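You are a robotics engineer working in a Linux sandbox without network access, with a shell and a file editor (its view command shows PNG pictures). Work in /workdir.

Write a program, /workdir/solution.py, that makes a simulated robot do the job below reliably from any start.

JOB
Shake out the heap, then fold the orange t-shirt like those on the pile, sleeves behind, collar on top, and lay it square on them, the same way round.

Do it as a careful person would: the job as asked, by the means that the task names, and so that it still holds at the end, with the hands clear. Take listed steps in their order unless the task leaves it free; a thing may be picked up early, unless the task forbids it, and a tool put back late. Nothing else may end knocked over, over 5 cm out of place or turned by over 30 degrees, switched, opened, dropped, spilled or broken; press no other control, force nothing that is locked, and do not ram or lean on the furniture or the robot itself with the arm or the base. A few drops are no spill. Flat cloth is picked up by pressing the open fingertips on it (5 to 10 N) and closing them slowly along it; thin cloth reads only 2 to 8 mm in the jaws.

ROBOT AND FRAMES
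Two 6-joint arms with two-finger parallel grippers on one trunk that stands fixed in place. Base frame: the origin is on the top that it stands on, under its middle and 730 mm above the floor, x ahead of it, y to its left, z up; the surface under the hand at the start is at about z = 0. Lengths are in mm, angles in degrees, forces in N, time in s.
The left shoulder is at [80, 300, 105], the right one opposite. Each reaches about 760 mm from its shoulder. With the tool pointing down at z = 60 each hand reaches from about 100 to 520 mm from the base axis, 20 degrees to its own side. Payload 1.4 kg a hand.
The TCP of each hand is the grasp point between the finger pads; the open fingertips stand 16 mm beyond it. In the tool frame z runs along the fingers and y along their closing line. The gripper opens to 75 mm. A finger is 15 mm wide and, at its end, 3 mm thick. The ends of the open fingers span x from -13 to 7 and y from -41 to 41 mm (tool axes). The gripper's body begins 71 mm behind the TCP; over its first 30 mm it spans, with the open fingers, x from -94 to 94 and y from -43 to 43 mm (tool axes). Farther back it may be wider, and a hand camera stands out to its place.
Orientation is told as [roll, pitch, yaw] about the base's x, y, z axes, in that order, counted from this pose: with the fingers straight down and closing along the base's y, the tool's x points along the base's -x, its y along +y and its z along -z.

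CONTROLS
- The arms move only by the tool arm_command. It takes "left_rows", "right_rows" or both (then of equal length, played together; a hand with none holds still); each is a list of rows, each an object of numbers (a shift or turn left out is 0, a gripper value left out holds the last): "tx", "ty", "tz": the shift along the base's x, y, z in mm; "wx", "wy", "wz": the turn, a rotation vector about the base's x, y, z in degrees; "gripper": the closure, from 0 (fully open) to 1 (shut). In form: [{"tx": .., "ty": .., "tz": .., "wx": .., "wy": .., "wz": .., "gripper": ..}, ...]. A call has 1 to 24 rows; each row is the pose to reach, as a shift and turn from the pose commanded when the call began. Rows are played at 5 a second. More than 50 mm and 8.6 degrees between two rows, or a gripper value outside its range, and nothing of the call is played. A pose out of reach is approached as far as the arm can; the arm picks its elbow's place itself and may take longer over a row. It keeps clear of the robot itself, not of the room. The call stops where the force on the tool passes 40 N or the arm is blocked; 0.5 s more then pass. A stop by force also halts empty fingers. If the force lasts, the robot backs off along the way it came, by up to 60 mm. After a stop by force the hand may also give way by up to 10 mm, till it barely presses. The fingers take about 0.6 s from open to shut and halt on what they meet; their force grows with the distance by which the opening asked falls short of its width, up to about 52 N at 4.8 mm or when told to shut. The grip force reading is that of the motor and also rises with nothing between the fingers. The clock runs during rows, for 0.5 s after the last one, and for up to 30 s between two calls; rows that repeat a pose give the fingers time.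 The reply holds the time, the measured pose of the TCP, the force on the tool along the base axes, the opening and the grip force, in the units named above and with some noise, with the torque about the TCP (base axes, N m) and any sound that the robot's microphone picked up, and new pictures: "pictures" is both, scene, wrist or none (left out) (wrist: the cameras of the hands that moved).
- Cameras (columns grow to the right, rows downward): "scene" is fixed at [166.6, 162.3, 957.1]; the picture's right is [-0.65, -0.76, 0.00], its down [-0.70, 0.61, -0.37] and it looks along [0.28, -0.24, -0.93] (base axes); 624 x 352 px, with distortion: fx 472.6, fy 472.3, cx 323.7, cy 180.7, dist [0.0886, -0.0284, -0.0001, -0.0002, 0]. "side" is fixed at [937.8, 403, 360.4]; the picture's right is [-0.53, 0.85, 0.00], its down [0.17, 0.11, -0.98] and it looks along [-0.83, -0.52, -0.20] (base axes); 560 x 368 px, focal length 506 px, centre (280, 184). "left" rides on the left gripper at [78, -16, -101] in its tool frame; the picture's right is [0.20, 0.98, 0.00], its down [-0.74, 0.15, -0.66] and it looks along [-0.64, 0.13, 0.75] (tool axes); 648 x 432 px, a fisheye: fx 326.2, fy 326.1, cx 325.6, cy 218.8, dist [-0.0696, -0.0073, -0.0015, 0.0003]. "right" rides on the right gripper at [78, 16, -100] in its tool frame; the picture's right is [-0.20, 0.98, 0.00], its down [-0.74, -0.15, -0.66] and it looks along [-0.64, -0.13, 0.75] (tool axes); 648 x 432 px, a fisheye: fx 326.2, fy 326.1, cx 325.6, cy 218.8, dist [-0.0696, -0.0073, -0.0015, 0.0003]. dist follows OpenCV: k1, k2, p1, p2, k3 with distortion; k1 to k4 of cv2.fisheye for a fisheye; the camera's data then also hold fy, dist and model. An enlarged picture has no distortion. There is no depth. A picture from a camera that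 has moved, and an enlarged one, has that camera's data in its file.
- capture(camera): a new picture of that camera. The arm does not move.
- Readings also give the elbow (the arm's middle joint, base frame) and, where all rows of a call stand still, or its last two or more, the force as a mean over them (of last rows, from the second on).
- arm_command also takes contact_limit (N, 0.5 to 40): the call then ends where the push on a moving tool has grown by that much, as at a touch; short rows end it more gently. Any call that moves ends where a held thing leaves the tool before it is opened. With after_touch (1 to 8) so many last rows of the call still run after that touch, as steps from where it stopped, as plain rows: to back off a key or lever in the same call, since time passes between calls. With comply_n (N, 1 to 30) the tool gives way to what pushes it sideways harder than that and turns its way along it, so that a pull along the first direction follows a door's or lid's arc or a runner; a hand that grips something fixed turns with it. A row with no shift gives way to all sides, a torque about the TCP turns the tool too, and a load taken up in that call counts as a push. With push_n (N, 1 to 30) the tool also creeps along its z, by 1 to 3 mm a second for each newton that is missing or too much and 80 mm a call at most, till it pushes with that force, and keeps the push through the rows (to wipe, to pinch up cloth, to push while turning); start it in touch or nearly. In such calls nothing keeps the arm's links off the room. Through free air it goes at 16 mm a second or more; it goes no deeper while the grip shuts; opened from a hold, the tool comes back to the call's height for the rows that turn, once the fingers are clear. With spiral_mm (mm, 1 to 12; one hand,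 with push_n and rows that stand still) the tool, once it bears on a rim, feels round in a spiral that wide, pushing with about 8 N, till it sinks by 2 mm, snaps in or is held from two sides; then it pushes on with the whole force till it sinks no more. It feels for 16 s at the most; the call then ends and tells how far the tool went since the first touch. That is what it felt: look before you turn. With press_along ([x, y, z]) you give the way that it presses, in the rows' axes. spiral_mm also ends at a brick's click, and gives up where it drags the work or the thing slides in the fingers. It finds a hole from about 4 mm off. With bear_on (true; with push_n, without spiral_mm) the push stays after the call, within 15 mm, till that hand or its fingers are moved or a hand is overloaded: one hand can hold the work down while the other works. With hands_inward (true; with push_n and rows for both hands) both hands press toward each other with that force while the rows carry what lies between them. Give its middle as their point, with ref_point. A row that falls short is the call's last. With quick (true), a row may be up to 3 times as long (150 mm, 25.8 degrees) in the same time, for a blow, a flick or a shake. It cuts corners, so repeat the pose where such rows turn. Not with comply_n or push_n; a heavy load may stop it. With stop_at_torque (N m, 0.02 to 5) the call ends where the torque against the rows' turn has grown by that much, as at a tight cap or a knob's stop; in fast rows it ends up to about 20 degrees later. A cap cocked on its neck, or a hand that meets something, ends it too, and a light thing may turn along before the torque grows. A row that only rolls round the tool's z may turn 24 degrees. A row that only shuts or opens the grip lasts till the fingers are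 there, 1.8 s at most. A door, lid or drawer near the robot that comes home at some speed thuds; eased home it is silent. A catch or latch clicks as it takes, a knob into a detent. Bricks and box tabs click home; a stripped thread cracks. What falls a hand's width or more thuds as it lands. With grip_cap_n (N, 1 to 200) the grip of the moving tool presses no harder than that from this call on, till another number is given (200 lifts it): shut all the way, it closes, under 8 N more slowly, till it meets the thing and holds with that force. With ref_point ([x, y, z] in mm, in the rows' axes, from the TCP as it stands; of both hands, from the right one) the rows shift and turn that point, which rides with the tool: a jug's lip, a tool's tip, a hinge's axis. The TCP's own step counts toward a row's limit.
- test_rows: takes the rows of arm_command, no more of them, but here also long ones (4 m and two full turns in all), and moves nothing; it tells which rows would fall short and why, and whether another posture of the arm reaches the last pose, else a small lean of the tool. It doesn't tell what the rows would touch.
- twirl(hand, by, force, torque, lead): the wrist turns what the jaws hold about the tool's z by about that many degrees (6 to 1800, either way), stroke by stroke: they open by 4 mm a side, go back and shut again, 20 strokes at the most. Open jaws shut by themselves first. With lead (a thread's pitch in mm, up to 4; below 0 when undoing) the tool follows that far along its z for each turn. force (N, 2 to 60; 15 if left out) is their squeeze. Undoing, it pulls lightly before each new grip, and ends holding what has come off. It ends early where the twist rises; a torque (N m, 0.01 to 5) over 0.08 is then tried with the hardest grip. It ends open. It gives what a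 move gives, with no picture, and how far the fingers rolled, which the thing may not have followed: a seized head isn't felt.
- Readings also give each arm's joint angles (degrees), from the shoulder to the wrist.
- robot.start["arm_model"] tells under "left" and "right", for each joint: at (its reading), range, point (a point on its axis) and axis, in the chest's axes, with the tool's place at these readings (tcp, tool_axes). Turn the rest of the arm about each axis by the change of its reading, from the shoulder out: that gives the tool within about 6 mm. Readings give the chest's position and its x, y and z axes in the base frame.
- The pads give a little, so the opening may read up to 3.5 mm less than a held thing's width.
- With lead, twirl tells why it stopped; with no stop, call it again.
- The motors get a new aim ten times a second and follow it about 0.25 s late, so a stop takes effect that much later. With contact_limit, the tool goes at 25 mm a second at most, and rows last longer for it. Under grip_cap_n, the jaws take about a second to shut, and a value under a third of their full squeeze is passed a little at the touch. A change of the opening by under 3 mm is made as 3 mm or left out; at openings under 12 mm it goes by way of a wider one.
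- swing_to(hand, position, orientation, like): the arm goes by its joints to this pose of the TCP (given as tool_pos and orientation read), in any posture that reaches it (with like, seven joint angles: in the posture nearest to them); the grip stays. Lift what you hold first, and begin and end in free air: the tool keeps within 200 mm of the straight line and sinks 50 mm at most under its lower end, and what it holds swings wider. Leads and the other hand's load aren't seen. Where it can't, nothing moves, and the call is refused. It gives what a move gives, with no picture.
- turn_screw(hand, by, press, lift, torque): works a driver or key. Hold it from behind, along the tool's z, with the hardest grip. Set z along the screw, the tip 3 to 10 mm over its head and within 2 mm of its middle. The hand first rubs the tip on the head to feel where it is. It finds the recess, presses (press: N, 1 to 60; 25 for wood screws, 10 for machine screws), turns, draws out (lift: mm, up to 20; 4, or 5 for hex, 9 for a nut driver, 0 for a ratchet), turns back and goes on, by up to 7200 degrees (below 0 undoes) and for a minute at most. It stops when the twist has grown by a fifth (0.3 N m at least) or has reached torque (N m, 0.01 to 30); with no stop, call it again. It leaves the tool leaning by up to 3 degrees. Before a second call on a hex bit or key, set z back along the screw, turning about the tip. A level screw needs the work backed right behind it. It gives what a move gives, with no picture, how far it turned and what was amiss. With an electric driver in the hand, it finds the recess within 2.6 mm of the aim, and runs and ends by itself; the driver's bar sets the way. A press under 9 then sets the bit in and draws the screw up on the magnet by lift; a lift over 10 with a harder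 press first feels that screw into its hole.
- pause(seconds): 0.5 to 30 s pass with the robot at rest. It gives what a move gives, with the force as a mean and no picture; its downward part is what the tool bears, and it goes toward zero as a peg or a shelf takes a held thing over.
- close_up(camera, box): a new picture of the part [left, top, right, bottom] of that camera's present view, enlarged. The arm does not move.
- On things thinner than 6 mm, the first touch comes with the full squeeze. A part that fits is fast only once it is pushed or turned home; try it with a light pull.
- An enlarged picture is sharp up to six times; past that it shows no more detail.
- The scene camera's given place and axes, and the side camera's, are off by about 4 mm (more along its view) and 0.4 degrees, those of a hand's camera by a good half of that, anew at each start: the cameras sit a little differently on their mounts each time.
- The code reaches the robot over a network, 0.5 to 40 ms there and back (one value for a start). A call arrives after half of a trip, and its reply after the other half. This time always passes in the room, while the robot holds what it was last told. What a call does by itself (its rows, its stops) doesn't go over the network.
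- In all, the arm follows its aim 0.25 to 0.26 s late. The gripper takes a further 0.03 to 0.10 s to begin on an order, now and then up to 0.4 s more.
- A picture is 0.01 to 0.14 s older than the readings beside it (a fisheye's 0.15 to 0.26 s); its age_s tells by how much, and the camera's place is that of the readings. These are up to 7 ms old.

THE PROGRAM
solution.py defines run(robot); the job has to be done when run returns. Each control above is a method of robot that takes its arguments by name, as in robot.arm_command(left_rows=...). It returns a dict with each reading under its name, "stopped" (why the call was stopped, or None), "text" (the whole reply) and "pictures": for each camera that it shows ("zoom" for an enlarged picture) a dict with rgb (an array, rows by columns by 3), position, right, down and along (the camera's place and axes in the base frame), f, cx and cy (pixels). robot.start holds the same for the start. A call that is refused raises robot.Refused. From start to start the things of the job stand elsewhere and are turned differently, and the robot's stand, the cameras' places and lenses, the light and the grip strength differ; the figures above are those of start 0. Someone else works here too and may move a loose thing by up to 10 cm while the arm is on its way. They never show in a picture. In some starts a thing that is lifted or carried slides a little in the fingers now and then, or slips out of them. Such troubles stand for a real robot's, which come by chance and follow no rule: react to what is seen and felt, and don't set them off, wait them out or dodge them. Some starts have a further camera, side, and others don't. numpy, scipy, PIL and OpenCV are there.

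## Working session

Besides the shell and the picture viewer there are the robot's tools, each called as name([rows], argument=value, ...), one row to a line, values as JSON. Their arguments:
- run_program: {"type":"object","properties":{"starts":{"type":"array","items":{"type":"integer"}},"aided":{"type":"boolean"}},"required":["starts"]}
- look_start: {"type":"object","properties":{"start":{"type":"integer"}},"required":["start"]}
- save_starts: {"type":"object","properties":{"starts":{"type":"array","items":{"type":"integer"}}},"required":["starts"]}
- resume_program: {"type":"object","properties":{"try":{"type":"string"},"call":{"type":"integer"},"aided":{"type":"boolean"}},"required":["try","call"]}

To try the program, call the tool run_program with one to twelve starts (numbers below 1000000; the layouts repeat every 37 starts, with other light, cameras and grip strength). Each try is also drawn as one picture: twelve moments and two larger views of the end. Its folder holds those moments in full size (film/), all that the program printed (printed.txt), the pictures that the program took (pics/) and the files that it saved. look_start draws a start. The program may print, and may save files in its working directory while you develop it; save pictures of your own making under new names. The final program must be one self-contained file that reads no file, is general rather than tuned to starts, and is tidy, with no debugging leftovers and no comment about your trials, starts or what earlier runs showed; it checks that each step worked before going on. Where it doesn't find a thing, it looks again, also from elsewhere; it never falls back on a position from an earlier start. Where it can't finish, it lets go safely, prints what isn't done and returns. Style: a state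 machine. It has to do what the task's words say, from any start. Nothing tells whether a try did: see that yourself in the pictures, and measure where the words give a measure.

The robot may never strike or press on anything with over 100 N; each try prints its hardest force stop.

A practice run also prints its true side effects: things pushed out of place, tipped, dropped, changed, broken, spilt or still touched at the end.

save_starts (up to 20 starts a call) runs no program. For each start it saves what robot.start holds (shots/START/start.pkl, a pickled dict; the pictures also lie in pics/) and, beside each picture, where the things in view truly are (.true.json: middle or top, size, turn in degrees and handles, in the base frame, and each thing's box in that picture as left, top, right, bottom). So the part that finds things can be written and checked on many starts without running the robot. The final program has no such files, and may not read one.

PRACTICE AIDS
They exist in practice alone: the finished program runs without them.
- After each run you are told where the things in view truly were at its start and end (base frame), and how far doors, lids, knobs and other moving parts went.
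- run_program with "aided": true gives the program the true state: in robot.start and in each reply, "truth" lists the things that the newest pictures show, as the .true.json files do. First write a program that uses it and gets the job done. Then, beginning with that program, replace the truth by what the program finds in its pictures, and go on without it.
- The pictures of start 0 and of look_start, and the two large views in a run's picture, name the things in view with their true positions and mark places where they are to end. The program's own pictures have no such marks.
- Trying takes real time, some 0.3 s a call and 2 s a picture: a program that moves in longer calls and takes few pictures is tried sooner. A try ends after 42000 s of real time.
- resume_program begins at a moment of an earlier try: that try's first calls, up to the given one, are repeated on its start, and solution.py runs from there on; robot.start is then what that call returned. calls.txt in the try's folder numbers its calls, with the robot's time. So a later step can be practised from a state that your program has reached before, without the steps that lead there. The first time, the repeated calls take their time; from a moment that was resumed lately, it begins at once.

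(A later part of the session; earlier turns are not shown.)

View /workdir/dev/m.png

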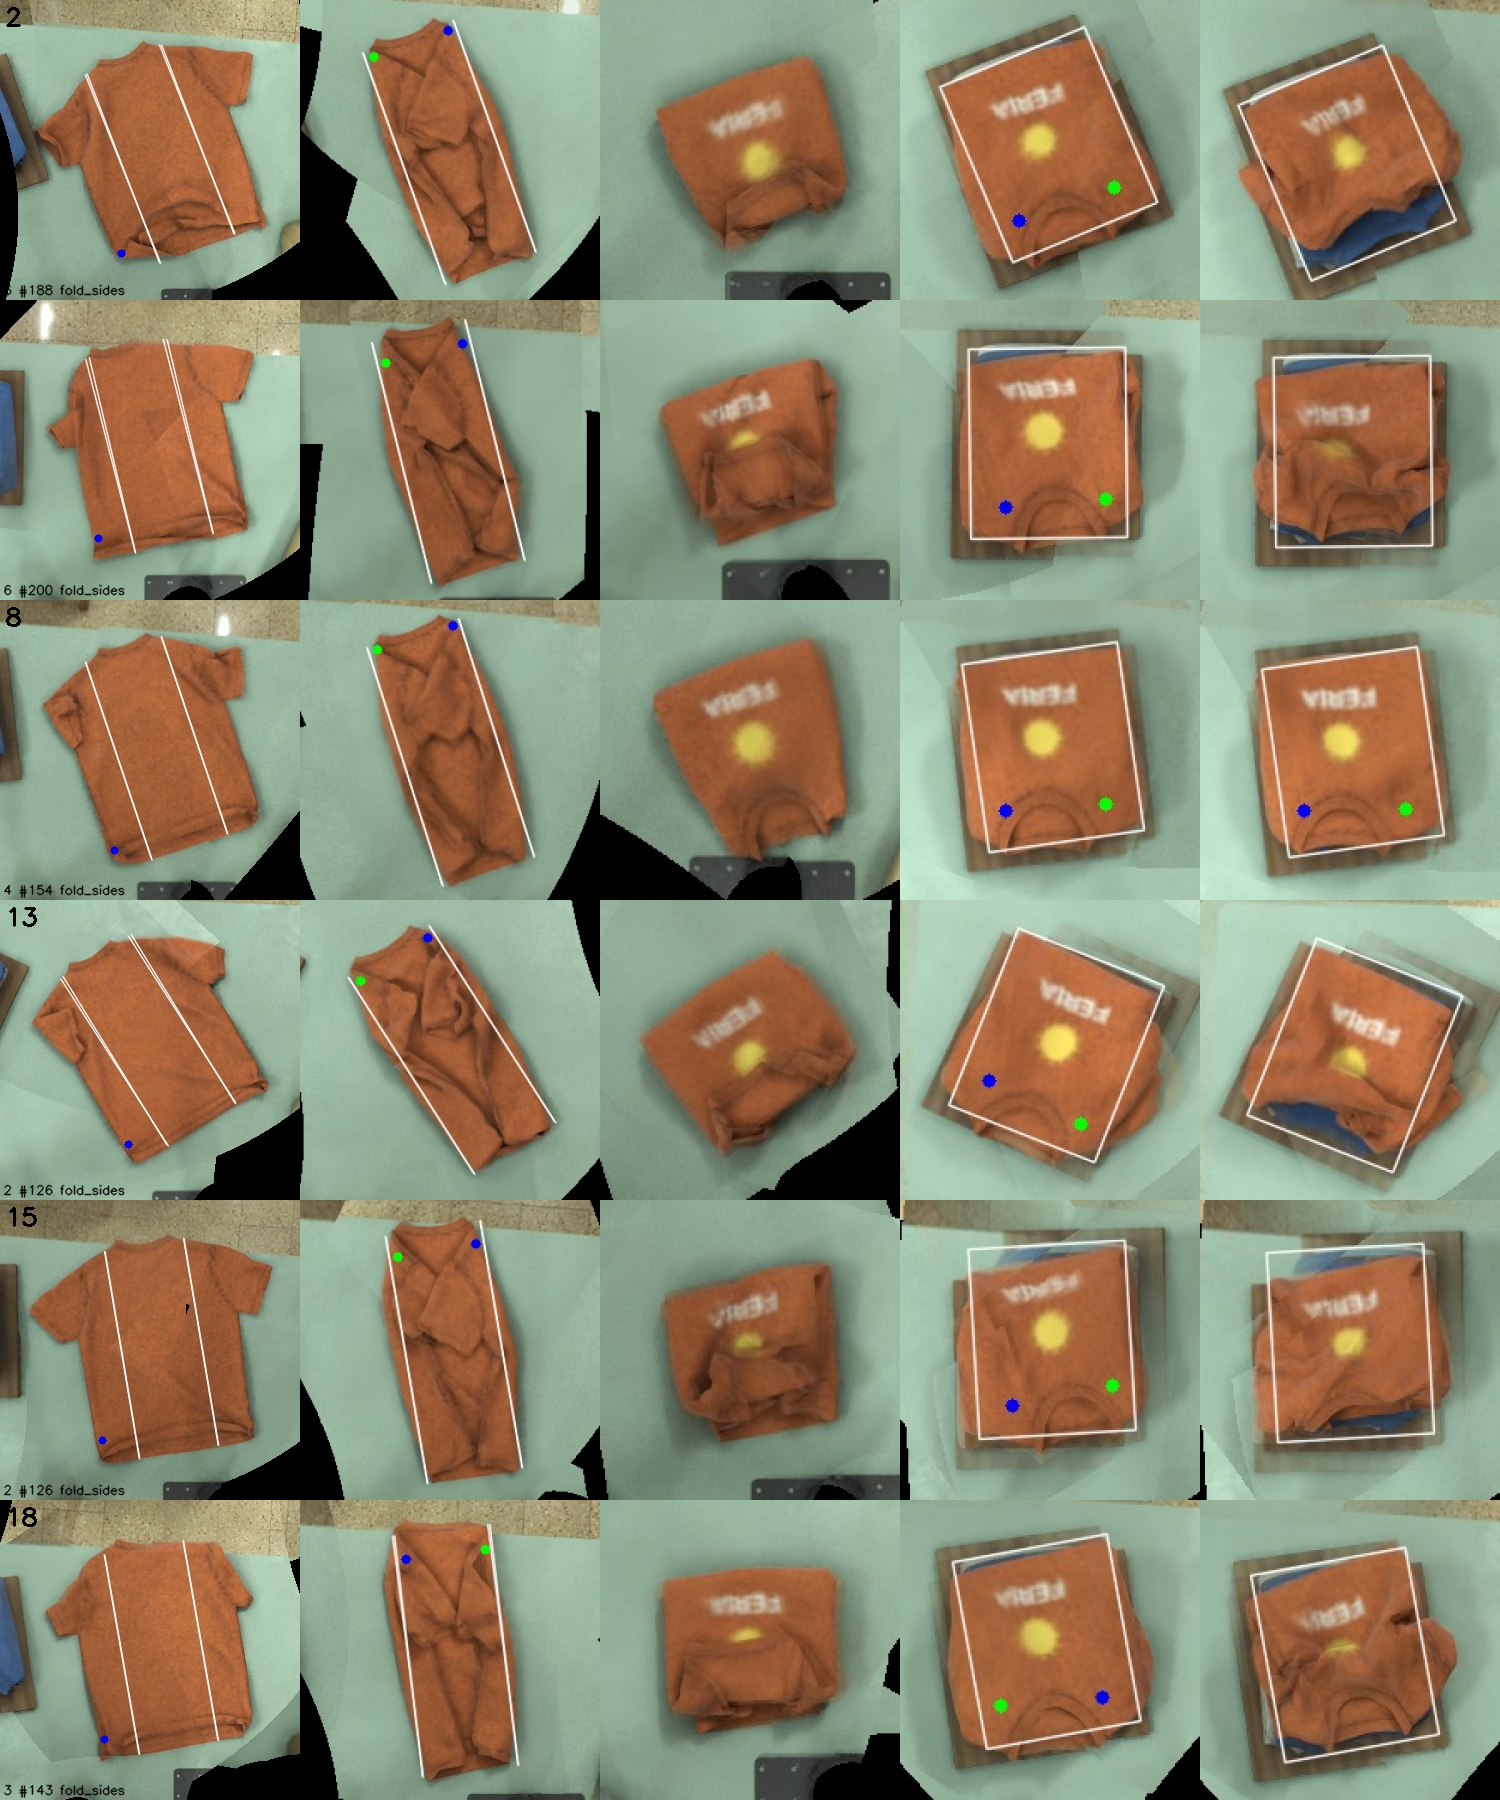

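```bash
cd /workdir; ls; ls dev dev/src; wc -l dev/src/*.py; cat dev/build.py
```

```text
dev
pics
runs
shots
solution.py
start0
dev:
ba.py
ba16.pkl
ba2.py
ba28.pkl
ba31.pkl
ba8.pkl
balls.pkl
build.py
cal12.pkl
cal20.pkl
cal25.pkl
cal3.pkl
cal31.pkl
cal33.pkl
cal4.pkl
cal6.pkl
cam.py
cf0.py
cf1.py
cf2.py
cf3.py
col.py
coll.pkl
coll2.pkl
e1.py
e2.py
e3.py
e4.py
e5.py
e6.py
ed.py
f1.py
f2.py
f3.py
f4.py
f5.py
fake.py
fl.py
g1.py
g2.py
g3.py
g4.py
g5.py
g6.py
gl.py
h1.py
h2.py
h3.py
hook.py
hv.py
k1.py
kin0.py
last.py
last.sh
ld.py
lib0.py
look.py
look2.py
m.png
m0.png
m0.py
m1.png
m1.py
m12.png
m2.py
m24.png
m36.png
mk.py
mont.py
mont2.py
pool.pkl
pool.py
pool2.pkl
r.sh
rows.py
sh.sh
src
src_v1
src_v2
src_v3
src_v4
src_v5
src_v6
sum.py
surv.py
survey.txt
t.py
t1.py
t10.py
t11.py
t12.py
t13.py
t14.py
t15.py
t16.py
t17.py
t18.py
t19.py
t2.py
t20.py
t21.py
t22.py
t23.py
t24.py
t25.py
t26.py
t27.py
t28.py
t29.py
t3.py
t30.py
t31.py
t32.py
t4.py
t5.py
t6.py
t7.py
t8.py
t9.py
tcal.py
tfake.py
trace.py
tres.py
x0.py
x1.py
x2.py

dev/src:
a_kin.py
b_cam.py
c_rig.py
d_look.py
e_hold.py
f_spread.py
g_shirt.py
h_fold.py
j_job.py
  209 dev/src/a_kin.py
  148 dev/src/b_cam.py
  151 dev/src/c_rig.py
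  163 dev/src/d_look.py
  223 dev/src/e_hold.py
  171 dev/src/f_spread.py
  267 dev/src/g_shirt.py
  104 dev/src/h_fold.py
  274 dev/src/j_job.py
 1710 total
"""build.py EXPERIMENT [RUN whose survey is embedded]"""
import sys,glob,pickle,zlib,base64,numpy as np
src=''.join(open(f).read() for f in sorted(glob.glob('/workdir/dev/src/*.py')))
if len(sys.argv)>1: src+=open('/workdir/dev/hook.py').read()+''.join(open(f'/workdir/dev/{e}.py').read() for e in sys.argv[1].split(','))
if len(sys.argv)>2:
    S=pickle.load(open(f'/workdir/runs/{sys.argv[2]}/survey.pkl','rb')); L=lambda v:np.asarray(v).tolist()
    D=dict(pictures={h:{k:L(v) for k,v in S['start']['pictures'][h].items() if k!='rgb'} for h in('left','right')},truth=S['truth'],pose={k:L(v) for k,v in S['start'].items() if k.endswith(('tool_pos','orientation'))},errors={h:L(e) for h,e in S['errors'].items()},colour={h:L(e) for h,e in S['colour'].items()},
        table={k:np.clip(v,-200,200).astype('i2').tobytes() for k,v in S['table'].items()})
    src+='STATE = %r\n'%base64.b85encode(zlib.compress(pickle.dumps(D,4),9))
open('/workdir/solution.py','w').write(src.rstrip('\n')+'\n')
```

```bash
cd /workdir; cat dev/src/a_kin.py dev/src/b_cam.py dev/src/c_rig.py
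```

```text
"""Shake out a heaped t-shirt, fold it like those on the pile and lay it on them."""
import copy
import itertools
import re
from contextlib import suppress
from dataclasses import dataclass, replace
from enum import Enum

import cv2
import numpy as np
from scipy import ndimage
from scipy.spatial.transform import Rotation

# Lengths are in mm and angles in degrees throughout.

# ---------------------------------------------------------------- geometry

UP = np.array([0.0, 0.0, 1.0])


def norm(v):
    return np.linalg.norm(v, axis=-1)


def unit(v):
    return v / (norm(v)[..., None] + 1e-9)


def heading(deg):
    return np.stack([np.cos(np.radians(deg)), np.sin(np.radians(deg))], -1)


def angle(v):
    return np.degrees(np.arctan2(v[..., 1], v[..., 0]))


def wrap(deg, period=360.0):
    return (deg + period / 2) % period - period / 2


def left_of(v):
    return np.stack([-v[..., 1], v[..., 0]], -1)


def at_height(xy, z):
    xy = np.asarray(xy, float)[..., :2]
    return np.concatenate([xy, np.broadcast_to(np.asarray(z, float)[..., None], xy[..., :1].shape)], -1)


def turn(axis, deg):
    """Rotation matrices about the x (0), y (1) or z (2) axis."""
    a = np.radians(deg)
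    i, j = (axis + 1) % 3, (axis + 2) % 3
    m = np.zeros(np.shape(a) + (3, 3))
    m[..., axis, axis] = 1.0
    m[..., i, i] = m[..., j, j] = np.cos(a)
    m[..., j, i], m[..., i, j] = np.sin(a), -np.sin(a)
    return m


@dataclass
class Frame:
    """A place and a bearing on the table. Its own coordinates count along the bearing and to the left of it."""
    origin: np.ndarray
    bearing: float

    def place(self, local):
        return self.origin + np.asarray(local, float) @ turn(2, self.bearing)[:2, :2].T

    def ahead(self, distance):
        return Frame(self.place([distance, 0.0]), self.bearing)

    def turned(self, deg):
        return Frame(self.origin, self.bearing + deg)

    def local(self, xy):
        return (np.asarray(xy)[..., :2] - self.origin) @ turn(2, self.bearing)[:2, :2]


# ---------------------------------------------------------------- arm model

HANDS = ("left", "right")
OTHER = {"left": "right", "right": "left"}
FINGERS_DOWN = np.diag([-1.0, 1.0, -1.0])
UPPER_ARM, FOREARM, WRIST, ELBOW_SET = 264.0, 252.3, 74.0, 13.77
TOOL = np.array([44.0, 0.0, 166.3])
JOINT_LOW = np.array([-144.0, -60.0, 30.0, -84.0, 12.0, -114.0])
JOINT_HIGH = np.array([168.0, 108.0, 148.0, 85.0, 168.0, 114.0])
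STIFFNESS = np.array([80.0, 80.0, 80.0, 35.0, 18.0, 18.0]) * 1000.0  # N mm for each radian
MID_RANGE = np.array([0.0, 25.0, 75.0, 80.0, 90.0, 0.0])
# The arm as balls (x, y, z, radius) on its foot, upper arm, forearm, wrist and gripper.
LINK_BALLS = [np.array(balls, float) for balls in (
    [[0, 74, -66, 36], [0, -74, -66, 36], [0, 0, -32, 52]],
    [[-12, 0, 0, 55], [-4, 0, 42, 46], [0, 0, 100, 38], [0, 0, 155, 40], [0, 0, 210, 40], [0, 0, 264, 48]],
    [[-58, 0, 0, 46], [-46, -37, 29, 54], [-55, 0, 60, 46], [-35, 0, 125, 40], [-15, 0, 195, 46], [0, 0, 252, 49]],
    [[-5, 0, 74, 40], [-74, 0, 76, 34], [-78, 0, 45, 27]],
    [[-44, 0, -125, 36], [-44, 0, -75, 32], [-85, 41, -55, 14], [-85, -41, -55, 14], [0, 44, -53, 12],
     [0, -44, -53, 12], [42, -12, -119, 14], [87, -20, -107, 18], [-4, 24, 4, 14], [-4, -24, 4, 14]])]
BALL_RADII = np.vstack(LINK_BALLS)[:, 3]
UP_TO_ELBOW, FROM_ELBOW, LONG_LINKS, FROM_WRIST = slice(8), slice(8, None), slice(2, 15), slice(15, None)
WRIST_AND_PALM = slice(14, -2)
MAST_BALLS = at_height(np.full((14, 2), [-12.0, 0.0]), np.arange(20.0, 580.0, 40.0))
MAST_RADII = np.where(MAST_BALLS[:, 2] < 130, 52.0, 32.0)


def link_pitches(q):
    return np.radians(np.cumsum(q[..., 1:4], -1) - [0.0, ELBOW_SET, 0.0])


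class Arm:
    """Kinematics of one arm. Joint values are always motor readings; poses are where the tool really is."""

    def __init__(self, hand, errors=None):
        self.side = 1.0 if hand == "left" else -1.0
        self.foot = self.base = np.array([60.0, 300.0 * self.side, 105.0])
        self.offsets, self.sags = np.zeros(6), False
        if errors is not None:
            # The joints' offsets turn the tool everywhere, but hardly shift it in the middle of its range.
            self.errors, middle = errors, self.pose(MID_RANGE)[0]
            self.offsets, shift, self.camera_shift, self.camera_turn = np.split(errors, [6, 9, 12])
            self.base, self.sags = self.foot + shift + middle - self.pose(MID_RANGE)[0], True

    def deviation(self, q):
        """What the joints stand off their readings: fixed offsets and the sag under the links' weight."""
        d = np.zeros(q.shape) + self.offsets
        if self.sags:
            d[..., 1:4] += np.sin(link_pitches(q)) @ [[0.65, 0.0, 0.0], [0.39, 0.35, 0.0], [0.12, 0.11, 0.3]]
        return d

    def chain(self, q):
        """The place and the axes of the upper arm, the forearm, the wrist and the tool."""
        q = np.asarray(q, float)
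        j1, j2, j3, j4, j5, j6 = np.moveaxis(q + self.deviation(q), -1, 0)
        yaw = turn(2, -self.side * j1)
        upper, fore, hand = (yaw @ turn(1, a) for a in (j2, j2 + j3 - ELBOW_SET, j2 + j3 + j4))
        shoulder = self.base + 20.0 * yaw[..., 0]
        elbow = shoulder + UPPER_ARM * upper[..., 2]
        wrist = elbow + FOREARM * fore[..., 2]
        axes = hand @ turn(0, -self.side * (j5 - 90.0)) @ turn(2, -self.side * j6)
        return (shoulder, upper), (elbow, fore), (wrist, hand), (wrist + WRIST * hand[..., 2] + axes @ TOOL, axes)

    def pose(self, q):
        return self.chain(q)[-1]

    def balls(self, q):
        links = (self.foot + np.zeros(np.shape(q)[:-1] + (3,)), np.eye(3)), *self.chain(q)
        return np.concatenate([place[..., None, :] + balls[:, :3] * [1.0, self.side, 1.0] @ np.swapaxes(axes, -1, -2)
                               for (place, axes), balls in zip(links, LINK_BALLS)], -2)

    def joints(self, p, axes):
        """Readings that put the tool at this pose; NaN where it is out of reach."""
        d = p - axes @ TOOL - self.base
        out = at_height(heading(angle(d)), 0.0)
        x, z = axes[..., 0], axes[..., 2]
        pitch = np.arctan2((z * out).sum(-1), z[..., 2]) % (2 * np.pi)
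        r = norm(d[..., :2]) - 20.0 - WRIST * np.sin(pitch)
        h = d[..., 2] - WRIST * np.cos(pitch)
        bend = np.arccos(np.clip((r * r + h * h - UPPER_ARM ** 2 - FOREARM ** 2) / (2 * UPPER_ARM * FOREARM), -1, 1))
        j2 = np.arctan2(r, h) - np.arctan2(FOREARM * np.sin(bend), UPPER_ARM + FOREARM * np.cos(bend))
        j3 = bend + np.radians(ELBOW_SET)
        j5 = np.pi / 2 + self.side * np.arcsin(np.clip(np.cross(out, z)[..., 2], -1, 1))
        unrolled = out * np.cos(pitch)[..., None] - UP * np.sin(pitch)[..., None]
        j6 = -self.side * np.arctan2((np.cross(unrolled, x) * z).sum(-1), (unrolled * x).sum(-1))
        real = np.degrees(np.stack([-self.side * np.radians(angle(d)), j2, j3, pitch - j2 - j3, j5, j6], -1))
        q = real - self.deviation(real - self.offsets)
        return np.where(((q > JOINT_LOW) & (q < JOINT_HIGH)).all(-1, keepdims=True), q, np.nan)

    def pressing(self, q, newtons):
        """The aim with which the soft joints, held up at q, press the tool down with this force."""
        levers = (self.pose(q + np.degrees(1e-3) * np.eye(6))[0] - self.pose(q)[0])[:, 2] / 1e-3
        return q - np.degrees(newtons * levers / STIFFNESS)

    def bearing(self, p):
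        return angle(np.asarray(p)[..., :2] - self.base[:2])


def outreach(q):
    """How far the wrist lies out from the first joint's axis. Close to that axis the arm can't be steered."""
    return 20.0 + np.sin(link_pitches(q)) @ [UPPER_ARM, FOREARM, WRIST]


def own_gap(balls):
    """Least distance of a hand from its own foot and upper arm, and of the arm from the robot's mast."""
    own = ball_gap(balls[..., FROM_WRIST, :], BALL_RADII[FROM_WRIST], balls[..., UP_TO_ELBOW, :], BALL_RADII[UP_TO_ELBOW])
    mast = norm(balls[..., :2] - [-6.0, 0.0]) - BALL_RADII - np.where(balls[..., 2] < 100, 52.0, 30.0)
    return np.minimum(own, mast.min(-1))


def ball_gap(a, a_radii, b, b_radii):
    squares = (a * a).sum(-1)[..., None] + (b * b).sum(-1)[..., None, :] - 2.0 * a @ np.swapaxes(b, -1, -2)
    return (np.sqrt(np.abs(squares)) - (a_radii[:, None] + b_radii)).min((-1, -2))


def arms_gap(a, b):
    return ball_gap(a, BALL_RADII, b, BALL_RADII)


NOMINAL = {hand: Arm(hand) for hand in HANDS}


def read_pose(reply, hand):
    axes = Rotation.from_euler("xyz", reply[hand + "_orientation"], degrees=True).as_matrix() @ FINGERS_DOWN
    return np.array(reply[hand + "_tool_pos"], float), axes


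def read_joints(reply, hand):
    return np.delete(np.array(reply[hand + "_joint angles"], float), 2)


# ---------------------------------------------------------------- hand cameras

class Camera:
    """The fisheye on one hand: its lens, its seat on the tool and the part of the picture that the hand leaves free."""

    def __init__(self, reply, hand):
        picture = reply["pictures"][hand]
        p, axes = read_pose(reply, hand)
        self.seat = axes.T @ (np.asarray(picture["position"]) - p)
        self.axes = Rotation.from_matrix(axes.T @ np.stack([picture[k] for k in ("right", "down", "along")], 1))
        self.focal = np.array([picture["f"], picture["fy"]])
        self.centre = np.array([picture["cx"], picture["cy"]]) - 0.5
        self.lens = np.r_[np.asarray(picture["dist"])[::-1], 1.0]

    def place(self, arm, q):
        p, axes = arm.pose(q)
        seated = Rotation.from_rotvec(arm.camera_turn, degrees=True) * self.axes
        return p + axes @ (self.seat + arm.camera_shift), axes @ seated.as_matrix()

    def pixels(self, local):
        across = np.hypot(local[..., 0], local[..., 1]) + 1e-6
        theta = np.minimum(np.arctan2(across, local[..., 2]), 1.4)
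        scale = theta * np.polyval(self.lens.astype(local.dtype), theta * theta) / across
        return local[..., :2] * scale[..., None] * self.focal.astype(local.dtype) + self.centre.astype(local.dtype)

    def rays(self, pixels):
        flat = (pixels - self.centre) / self.focal
        theta = bent = norm(flat)
        for _ in range(8):
            theta = bent / np.polyval(self.lens, theta * theta)
        return at_height(unit(flat) * np.sin(theta)[..., None], np.cos(theta))

    def margin(self, pixels):
        """How many pixels inside the picture and clear of the shut fingers these lie."""
        u, v = np.abs(pixels[..., 0] - self.centre[0]), pixels[..., 1]
        return np.minimum.reduce([v - 2, 318 - np.hypot(u, v - self.centre[1]), 0.62 * (150 + 1.25 * u - v), 320 - v])


@dataclass
class View:
    """One picture of a hand camera and the joints of both arms when it was taken."""
    hand: str
    rgb: np.ndarray
    joints: dict


def hidden(origin, points, balls, radii):
    """Whether one of the balls is in the way from origin (..., 3) to each of the points (n, 3)."""
    sights, centres = unit(points - origin[..., None, :]), balls - origin[..., None, :]
    grazing = np.sqrt(np.maximum(norm(centres) ** 2 - radii ** 2, 0.0))
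    return (sights @ np.swapaxes(centres, -1, -2) > grazing[..., None, :]).any(-1)


def sighting(rig, hand, joints, points):
    """For a hand's camera: its place, the pixels of these points, and how many pixels clear each one is."""
    camera, arm = rig.cameras[hand], rig.arms[hand]
    origin, axes = camera.place(arm, joints[hand])
    pixels = camera.pixels(((points - origin[..., None, :]) @ axes).astype(np.float32))
    others = np.vstack([rig.arms[OTHER[hand]].balls(joints[OTHER[hand]])[2:], MAST_BALLS])
    blocked = hidden(origin, points, arm.balls(joints[hand])[..., LONG_LINKS, :], BALL_RADII[LONG_LINKS] + 4)
    blocked |= hidden(origin, points, others, np.r_[np.maximum(BALL_RADII[2:] + 4, 28), MAST_RADII])
    return origin, pixels, np.where(blocked, -1.0, camera.margin(pixels))


class Grid:
    """A patch of a level plane as a picture whose columns run along x and whose rows run along y."""

    def __init__(self, points, border, step):
        points = np.reshape(points, (-1, 2))
        self.low, self.step = points.min(0) - border, step
        ticks = [np.arange(low, high + step / 2, step) for low, high in zip(self.low, points.max(0) + border)]
        self.points = np.stack(np.meshgrid(*ticks), -1)
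        self.shape, self.spots = self.points.shape[:2], self.points.reshape(-1, 2)

    def cells(self, xy):
        return (np.asarray(xy)[..., :2] - self.low) / self.step

    def sample(self, image, xy):
        cells = np.clip(np.rint(np.nan_to_num(self.cells(xy))), 0, np.array(self.shape[::-1]) - 1).astype(int)
        return image[cells[..., 1], cells[..., 0]]

    def fill(self, polygon):
        corners = np.rint(8 * self.cells(polygon)).astype(np.int32)
        return cv2.fillPoly(np.zeros(self.shape, np.uint8), [corners], 1, shift=3) > 0

    def outline(self, mask):
        """The border of the largest blob, or None."""
        borders = cv2.findContours(mask.astype(np.uint8), cv2.RETR_EXTERNAL, cv2.CHAIN_APPROX_NONE)[0]
        return max(borders, key=cv2.contourArea)[:, 0] * self.step + self.low if borders else None

    def picture(self, rig, view, z):
        """A view laid on this patch at height z, and its pixels to the mm (zero where it shows nothing)."""
        points = at_height(self.spots, z)
        origin, pixels, margin = sighting(rig, view.hand, view.joints, points)
        detail = rig.cameras[view.hand].focal[0] * (origin[2] - z) / norm(points - origin) ** 2
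        rgb = cv2.remap(view.rgb, pixels.reshape(*self.shape, 2), None, cv2.INTER_LINEAR)
        return rgb.astype(np.float32), np.where(margin > 0, detail, 0.0).reshape(self.shape)


# ---------------------------------------------------------------- self-calibration

# Expected size of: six joint offsets, the shift of the arm's foot, the camera's shift and its turn.
ERROR_SIZES = np.array([0.5, 0.4, 0.5, 2.5, 2.0, 3.0, 1.2, 1.2, 1.2, 1.6, 1.6, 1.6, 0.25, 0.25, 0.25])
# The marks are the ends of the dark plates on which the arms stand, each with the way it points along y.
MARKS = [(np.array([60.0, foot + 75.0 * way]), way) for foot in (300.0, -300.0) for way in (1, -1)]
PLATE_Z = 2.0


def find_marks(rig, view, reach):
    """The marks that show within reach of where they are expected, each with the pixel that shows it."""
    for mark, way in MARKS:
        grid, core = Grid(mark, 48.0 + reach, 1.0), Grid(mark, np.array([48.0, 40.0]), 1.0)
        if sighting(rig, view.hand, view.joints, at_height([mark], PLATE_Z))[2][0] < 5:
            continue
        across, along = np.moveaxis(core.points - mark, -1, 0)
        pattern = cv2.GaussianBlur(((np.abs(across) > 36) | (way * along > 25)).astype(np.float32), (0, 0), 1.5)
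        rgb, detail = grid.picture(rig, view, PLATE_Z)
        used = (way * along > -15).astype(np.float32)
        scores = np.nan_to_num(cv2.matchTemplate(rgb[..., 1], pattern, cv2.TM_CCOEFF_NORMED, mask=used), posinf=0.0)
        _, score, _, corner = cv2.minMaxLoc(scores)
        seen = grid.low + corner + mark - core.low
        if score > 0.8 and grid.sample(detail, seen) > 0.15:
            yield at_height(mark, PLATE_Z), sighting(rig, view.hand, view.joints, at_height([seen], PLATE_Z))[1][0]


def calibrate(rig, hand, views):
    """Fit an arm's errors to where its camera sees the marks; gives the number of sightings that agree."""
    camera, x, agreeing = rig.cameras[hand], np.zeros(len(ERROR_SIZES)), 0
    for reach, tolerances in ((60.0, (30, 15, 8, 5, 3, 3)), (20.0, (3, 2, 2)), (12.0, (2, 2))):
        found = [(v.joints[hand], *pair) for v in views if v.hand == hand for pair in find_marks(rig, v, reach)]
        if not found:
            return 0
        joints, marks, pixels = map(np.array, zip(*found))

        def misses(scaled):
            origins, axes = camera.place(Arm(hand, scaled * ERROR_SIZES), joints)
            return (camera.pixels(np.einsum("ni,nij->nj", marks - origins, axes)) - pixels).ravel()

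        for tolerance in tolerances:
            miss = misses(x)
            slopes = np.stack([(misses(x + 1e-3 * step) - miss) / 1e-3 for step in np.eye(len(x))], 1)
            weighted = slopes.T * np.repeat(1.5 / (1.0 + (norm(miss.reshape(-1, 2)) / tolerance) ** 2), 2)
            x -= np.linalg.solve(weighted @ slopes + np.eye(len(x)), weighted @ miss + x)
        rig.arms[hand] = Arm(hand, x * ERROR_SIZES)
        agreeing = int((norm(misses(x).reshape(-1, 2)) < 2.5).sum())
    return agreeing


# ---------------------------------------------------------------- motion

class Setback(Exception):
    """A step did not go as planned, so that the things have to be looked at anew."""


PARK = np.array([-60.0, -20.0, 75.0, 80.0, 90.0, 0.0])
DRAWN_IN = np.array([-60.0, -35.0, 83.0, 78.0, 90.0, 0.0])
JAWS, HELD_WIDTH = 75.0, 0.9
ROW_NAMES = ("tx", "ty", "tz", "wx", "wy", "wz", "gripper")
# Paces, as the longest step between two rows.
CREEP, GENTLE, CARRYING, STEADY, BRISK, FLICK = 14.0, 26.0, 33.0, 46.0, 90.0, 140.0


def between(keys, stations):
    """Values at fractional row numbers of a table."""
    keys = np.asarray(keys, float)
    flat = keys.reshape(len(keys), -1)
    columns = [np.interp(stations, np.arange(len(keys)), column) for column in flat.T]
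    return np.stack(columns, -1).reshape(np.shape(stations) + keys.shape[1:])


def dense(keys, count):
    """A table with `count` rows on each of its legs."""
    return between(keys, np.arange(count * (len(keys) - 1) + 1) / count)


class Rig:
    """Both arms. Moves are queued as rows of postures and jaw openings, and played by flush."""

    def __init__(self, robot):
        self.robot, self.reply = robot, robot.start
        self.cameras = {hand: Camera(robot.start, hand) for hand in HANDS}
        self.arms = {hand: Arm(hand, np.zeros(len(ERROR_SIZES))) for hand in HANDS}
        self.random = np.random.default_rng(0)
        self.opening = dict.fromkeys(HANDS, JAWS)
        self.queue, self.aim, self.commanded = [], {}, {}
        self.adrift = False     # whether a move has ended early, which leaves the commanded pose in doubt
        self.take_stock()

    def take_stock(self):
        self.queue = []
        self.aim = self.joints()
        self.commanded = {hand: read_pose(self.reply, hand) for hand in HANDS}

    def joints(self):
        return {hand: read_joints(self.reply, hand) for hand in HANDS}

    def lag(self, hand):
        """How far the tool is held back from its aim."""
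        return np.subtract(*self.arms[hand].pose([self.aim[hand], read_joints(self.reply, hand)])[0])

    def width(self, hand):
        return self.reply[hand + "_width"]

    def stay(self, rows=1, openings=None):
        self.opening = {**self.opening, **(openings or {})}
        self.queue += [(self.aim, self.opening)] * rows

    def lead(self, paths, pace, openings=None):
        """Queue rows that take each of these hands through its postures, all in step."""
        keys = {hand: np.vstack([self.aim[hand], path]) for hand, path in paths.items()}
        legs = max(map(len, keys.values())) - 1
        stations = np.linspace(0, legs, 24 * legs + 1)
        effort = np.full(24 * legs, 1e-6)
        for hand, postures in keys.items():
            q = between(postures, stations)
            p, axes = NOMINAL[hand].pose(q)
            turns = Rotation.from_matrix(axes[1:] @ axes[:-1].transpose(0, 2, 1)).magnitude()
            effort = np.maximum.reduce([effort, norm(np.diff(p, axis=0)), 6.0 * np.degrees(turns),
                                        4.5 * np.abs(np.diff(q, axis=0)).max(1)])
        spent = np.r_[0.0, np.cumsum(effort)]
        for station in np.interp(np.linspace(0, spent[-1], int(np.ceil(spent[-1] / pace)) + 1)[1:], spent, stations):
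            self.aim = {**self.aim, **{hand: between(postures, station) for hand, postures in keys.items()}}
            self.stay(1, openings)

    def rows(self, hand, steps):
        """These steps as a table of shifts, turns and closures from the pose commanded last."""
        origin, origin_axes = self.commanded[hand]
        p, axes = NOMINAL[hand].pose([aim[hand] for aim, _ in steps])
        turns = Rotation.from_matrix(axes @ origin_axes.T).as_rotvec(degrees=True)
        return np.c_[p - origin, turns, [1.0 - opening[hand] / JAWS for _, opening in steps]]

    def flush(self):
        while self.queue:
            tables = {hand: self.rows(hand, self.queue[:24]) for hand in HANDS}
            # A call stays short of a half turn, where the rotation vector jumps.
            count = min(np.cumprod(norm(table[:, 3:6]) < 160.0).sum() for table in tables.values())
            rows = {h + "_rows": [dict(zip(ROW_NAMES, row)) for row in tables[h][:count].tolist()] for h in HANDS}
            try:
                self.reply = self.robot.arm_command(**rows, quick=True)
            except self.robot.Refused as refusal:
                self.queue, self.aim = [], self.joints()
                raise Setback(f"a move was refused: {refusal}") from refusal
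            stop = self.reply["stopped"] or ""
            slip = re.search(r"row (\d+) \((left|right) hand\): the held thing left", stop)
            if slip and self.width(slip[2]) >= HELD_WIDTH:
                # Cloth that buckles between the jaws ends a call as if it had slipped out.
                self.commanded = {hand: read_pose(self.reply, hand) for hand in HANDS}
                self.queue = self.queue[max(int(slip[1]) - 1, 1):]
            elif stop or "out of reach" in self.reply["text"]:
                self.reply, self.adrift = self.robot.pause(seconds=0.5), True
                self.take_stock()
                raise Setback(f"a move ended early: {stop or 'out of reach'}")
            else:
                self.commanded = {hand: NOMINAL[hand].pose(self.queue[count - 1][0][hand]) for hand in HANDS}
                self.queue = self.queue[count:]

    def gaps(self, pairs):
        """For pairs of postures: each arm's height, gap to the robot and outreach, and the gap between the arms."""
        balls = [self.arms[hand].balls(pairs[:, i]) for i, hand in enumerate(HANDS)]
        heights = [(b[:, FROM_ELBOW, 2] - BALL_RADII[FROM_ELBOW]).min(-1) for b in balls]
        return np.stack(heights + [own_gap(b) for b in balls] + [*outreach(pairs).T, arms_gap(*balls)], -1)

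    def travel(self, goals, openings=None):
        """Queue a way through free air to these postures."""
        ends = np.array([[self.aim[hand] for hand in HANDS], [goals.get(hand, self.aim[hand]) for hand in HANDS]])
        needed = np.minimum([100.0, 100.0, 15.0, 15.0, 50.0, 50.0, 30.0], self.gaps(ends).min(0) - 3.0)
        # Detours lead through blends of the two ends and the drawn-in posture, with the first joint blended apart.
        blends = self.random.dirichlet([0.3] * 3, (1500, 2, 2, 2))[..., [0, 1, 1, 1, 1, 1], :]
        detours = (blends * np.stack([*ends, [DRAWN_IN] * 2], -1)).sum(-1)
        ways = [ends] + [np.array([ends[0], *detour[:1 + i % 2], ends[1]]) for i, detour in enumerate(detours)]
        for way in sorted(ways, key=lambda w: np.abs(np.diff(w, axis=0)).max((1, 2)).sum() + 10 * len(w)):
            if (self.gaps(between(way, np.linspace(0, len(way) - 1, 20 * len(way)))) > needed).all():
                for pair in way[1:]:
                    self.lead(dict(zip(HANDS, pair)), BRISK, openings)
                return
        raise Setback("the arms find no free way")

    def park(self):
        """Park both arms. A swing to the very pose that they are in makes the commanded pose certain again."""
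        self.travel(dict.fromkeys(HANDS, PARK))
        self.flush()
        for hand in HANDS * self.adrift:
            p, axes = NOMINAL[hand].pose(PARK)
            orientation = Rotation.from_matrix(axes @ FINGERS_DOWN).as_euler("xyz", degrees=True)
            try:
                self.reply = self.robot.swing_to(hand=hand, position=p.tolist(), orientation=orientation.tolist())
            except self.robot.Refused as refusal:
                raise Setback(f"a swing was refused: {refusal}") from refusal
            self.commanded[hand] = p, axes
        self.adrift = False

    def photograph(self, hand, q):
        """A view from this posture, with the other arm parked."""
        self.travel({hand: q, OTHER[hand]: PARK}, dict.fromkeys(HANDS, 0.0))
        self.stay(2)
        self.flush()
        return View(hand, self.robot.capture(camera=hand)["pictures"][hand]["rgb"], self.joints())
```

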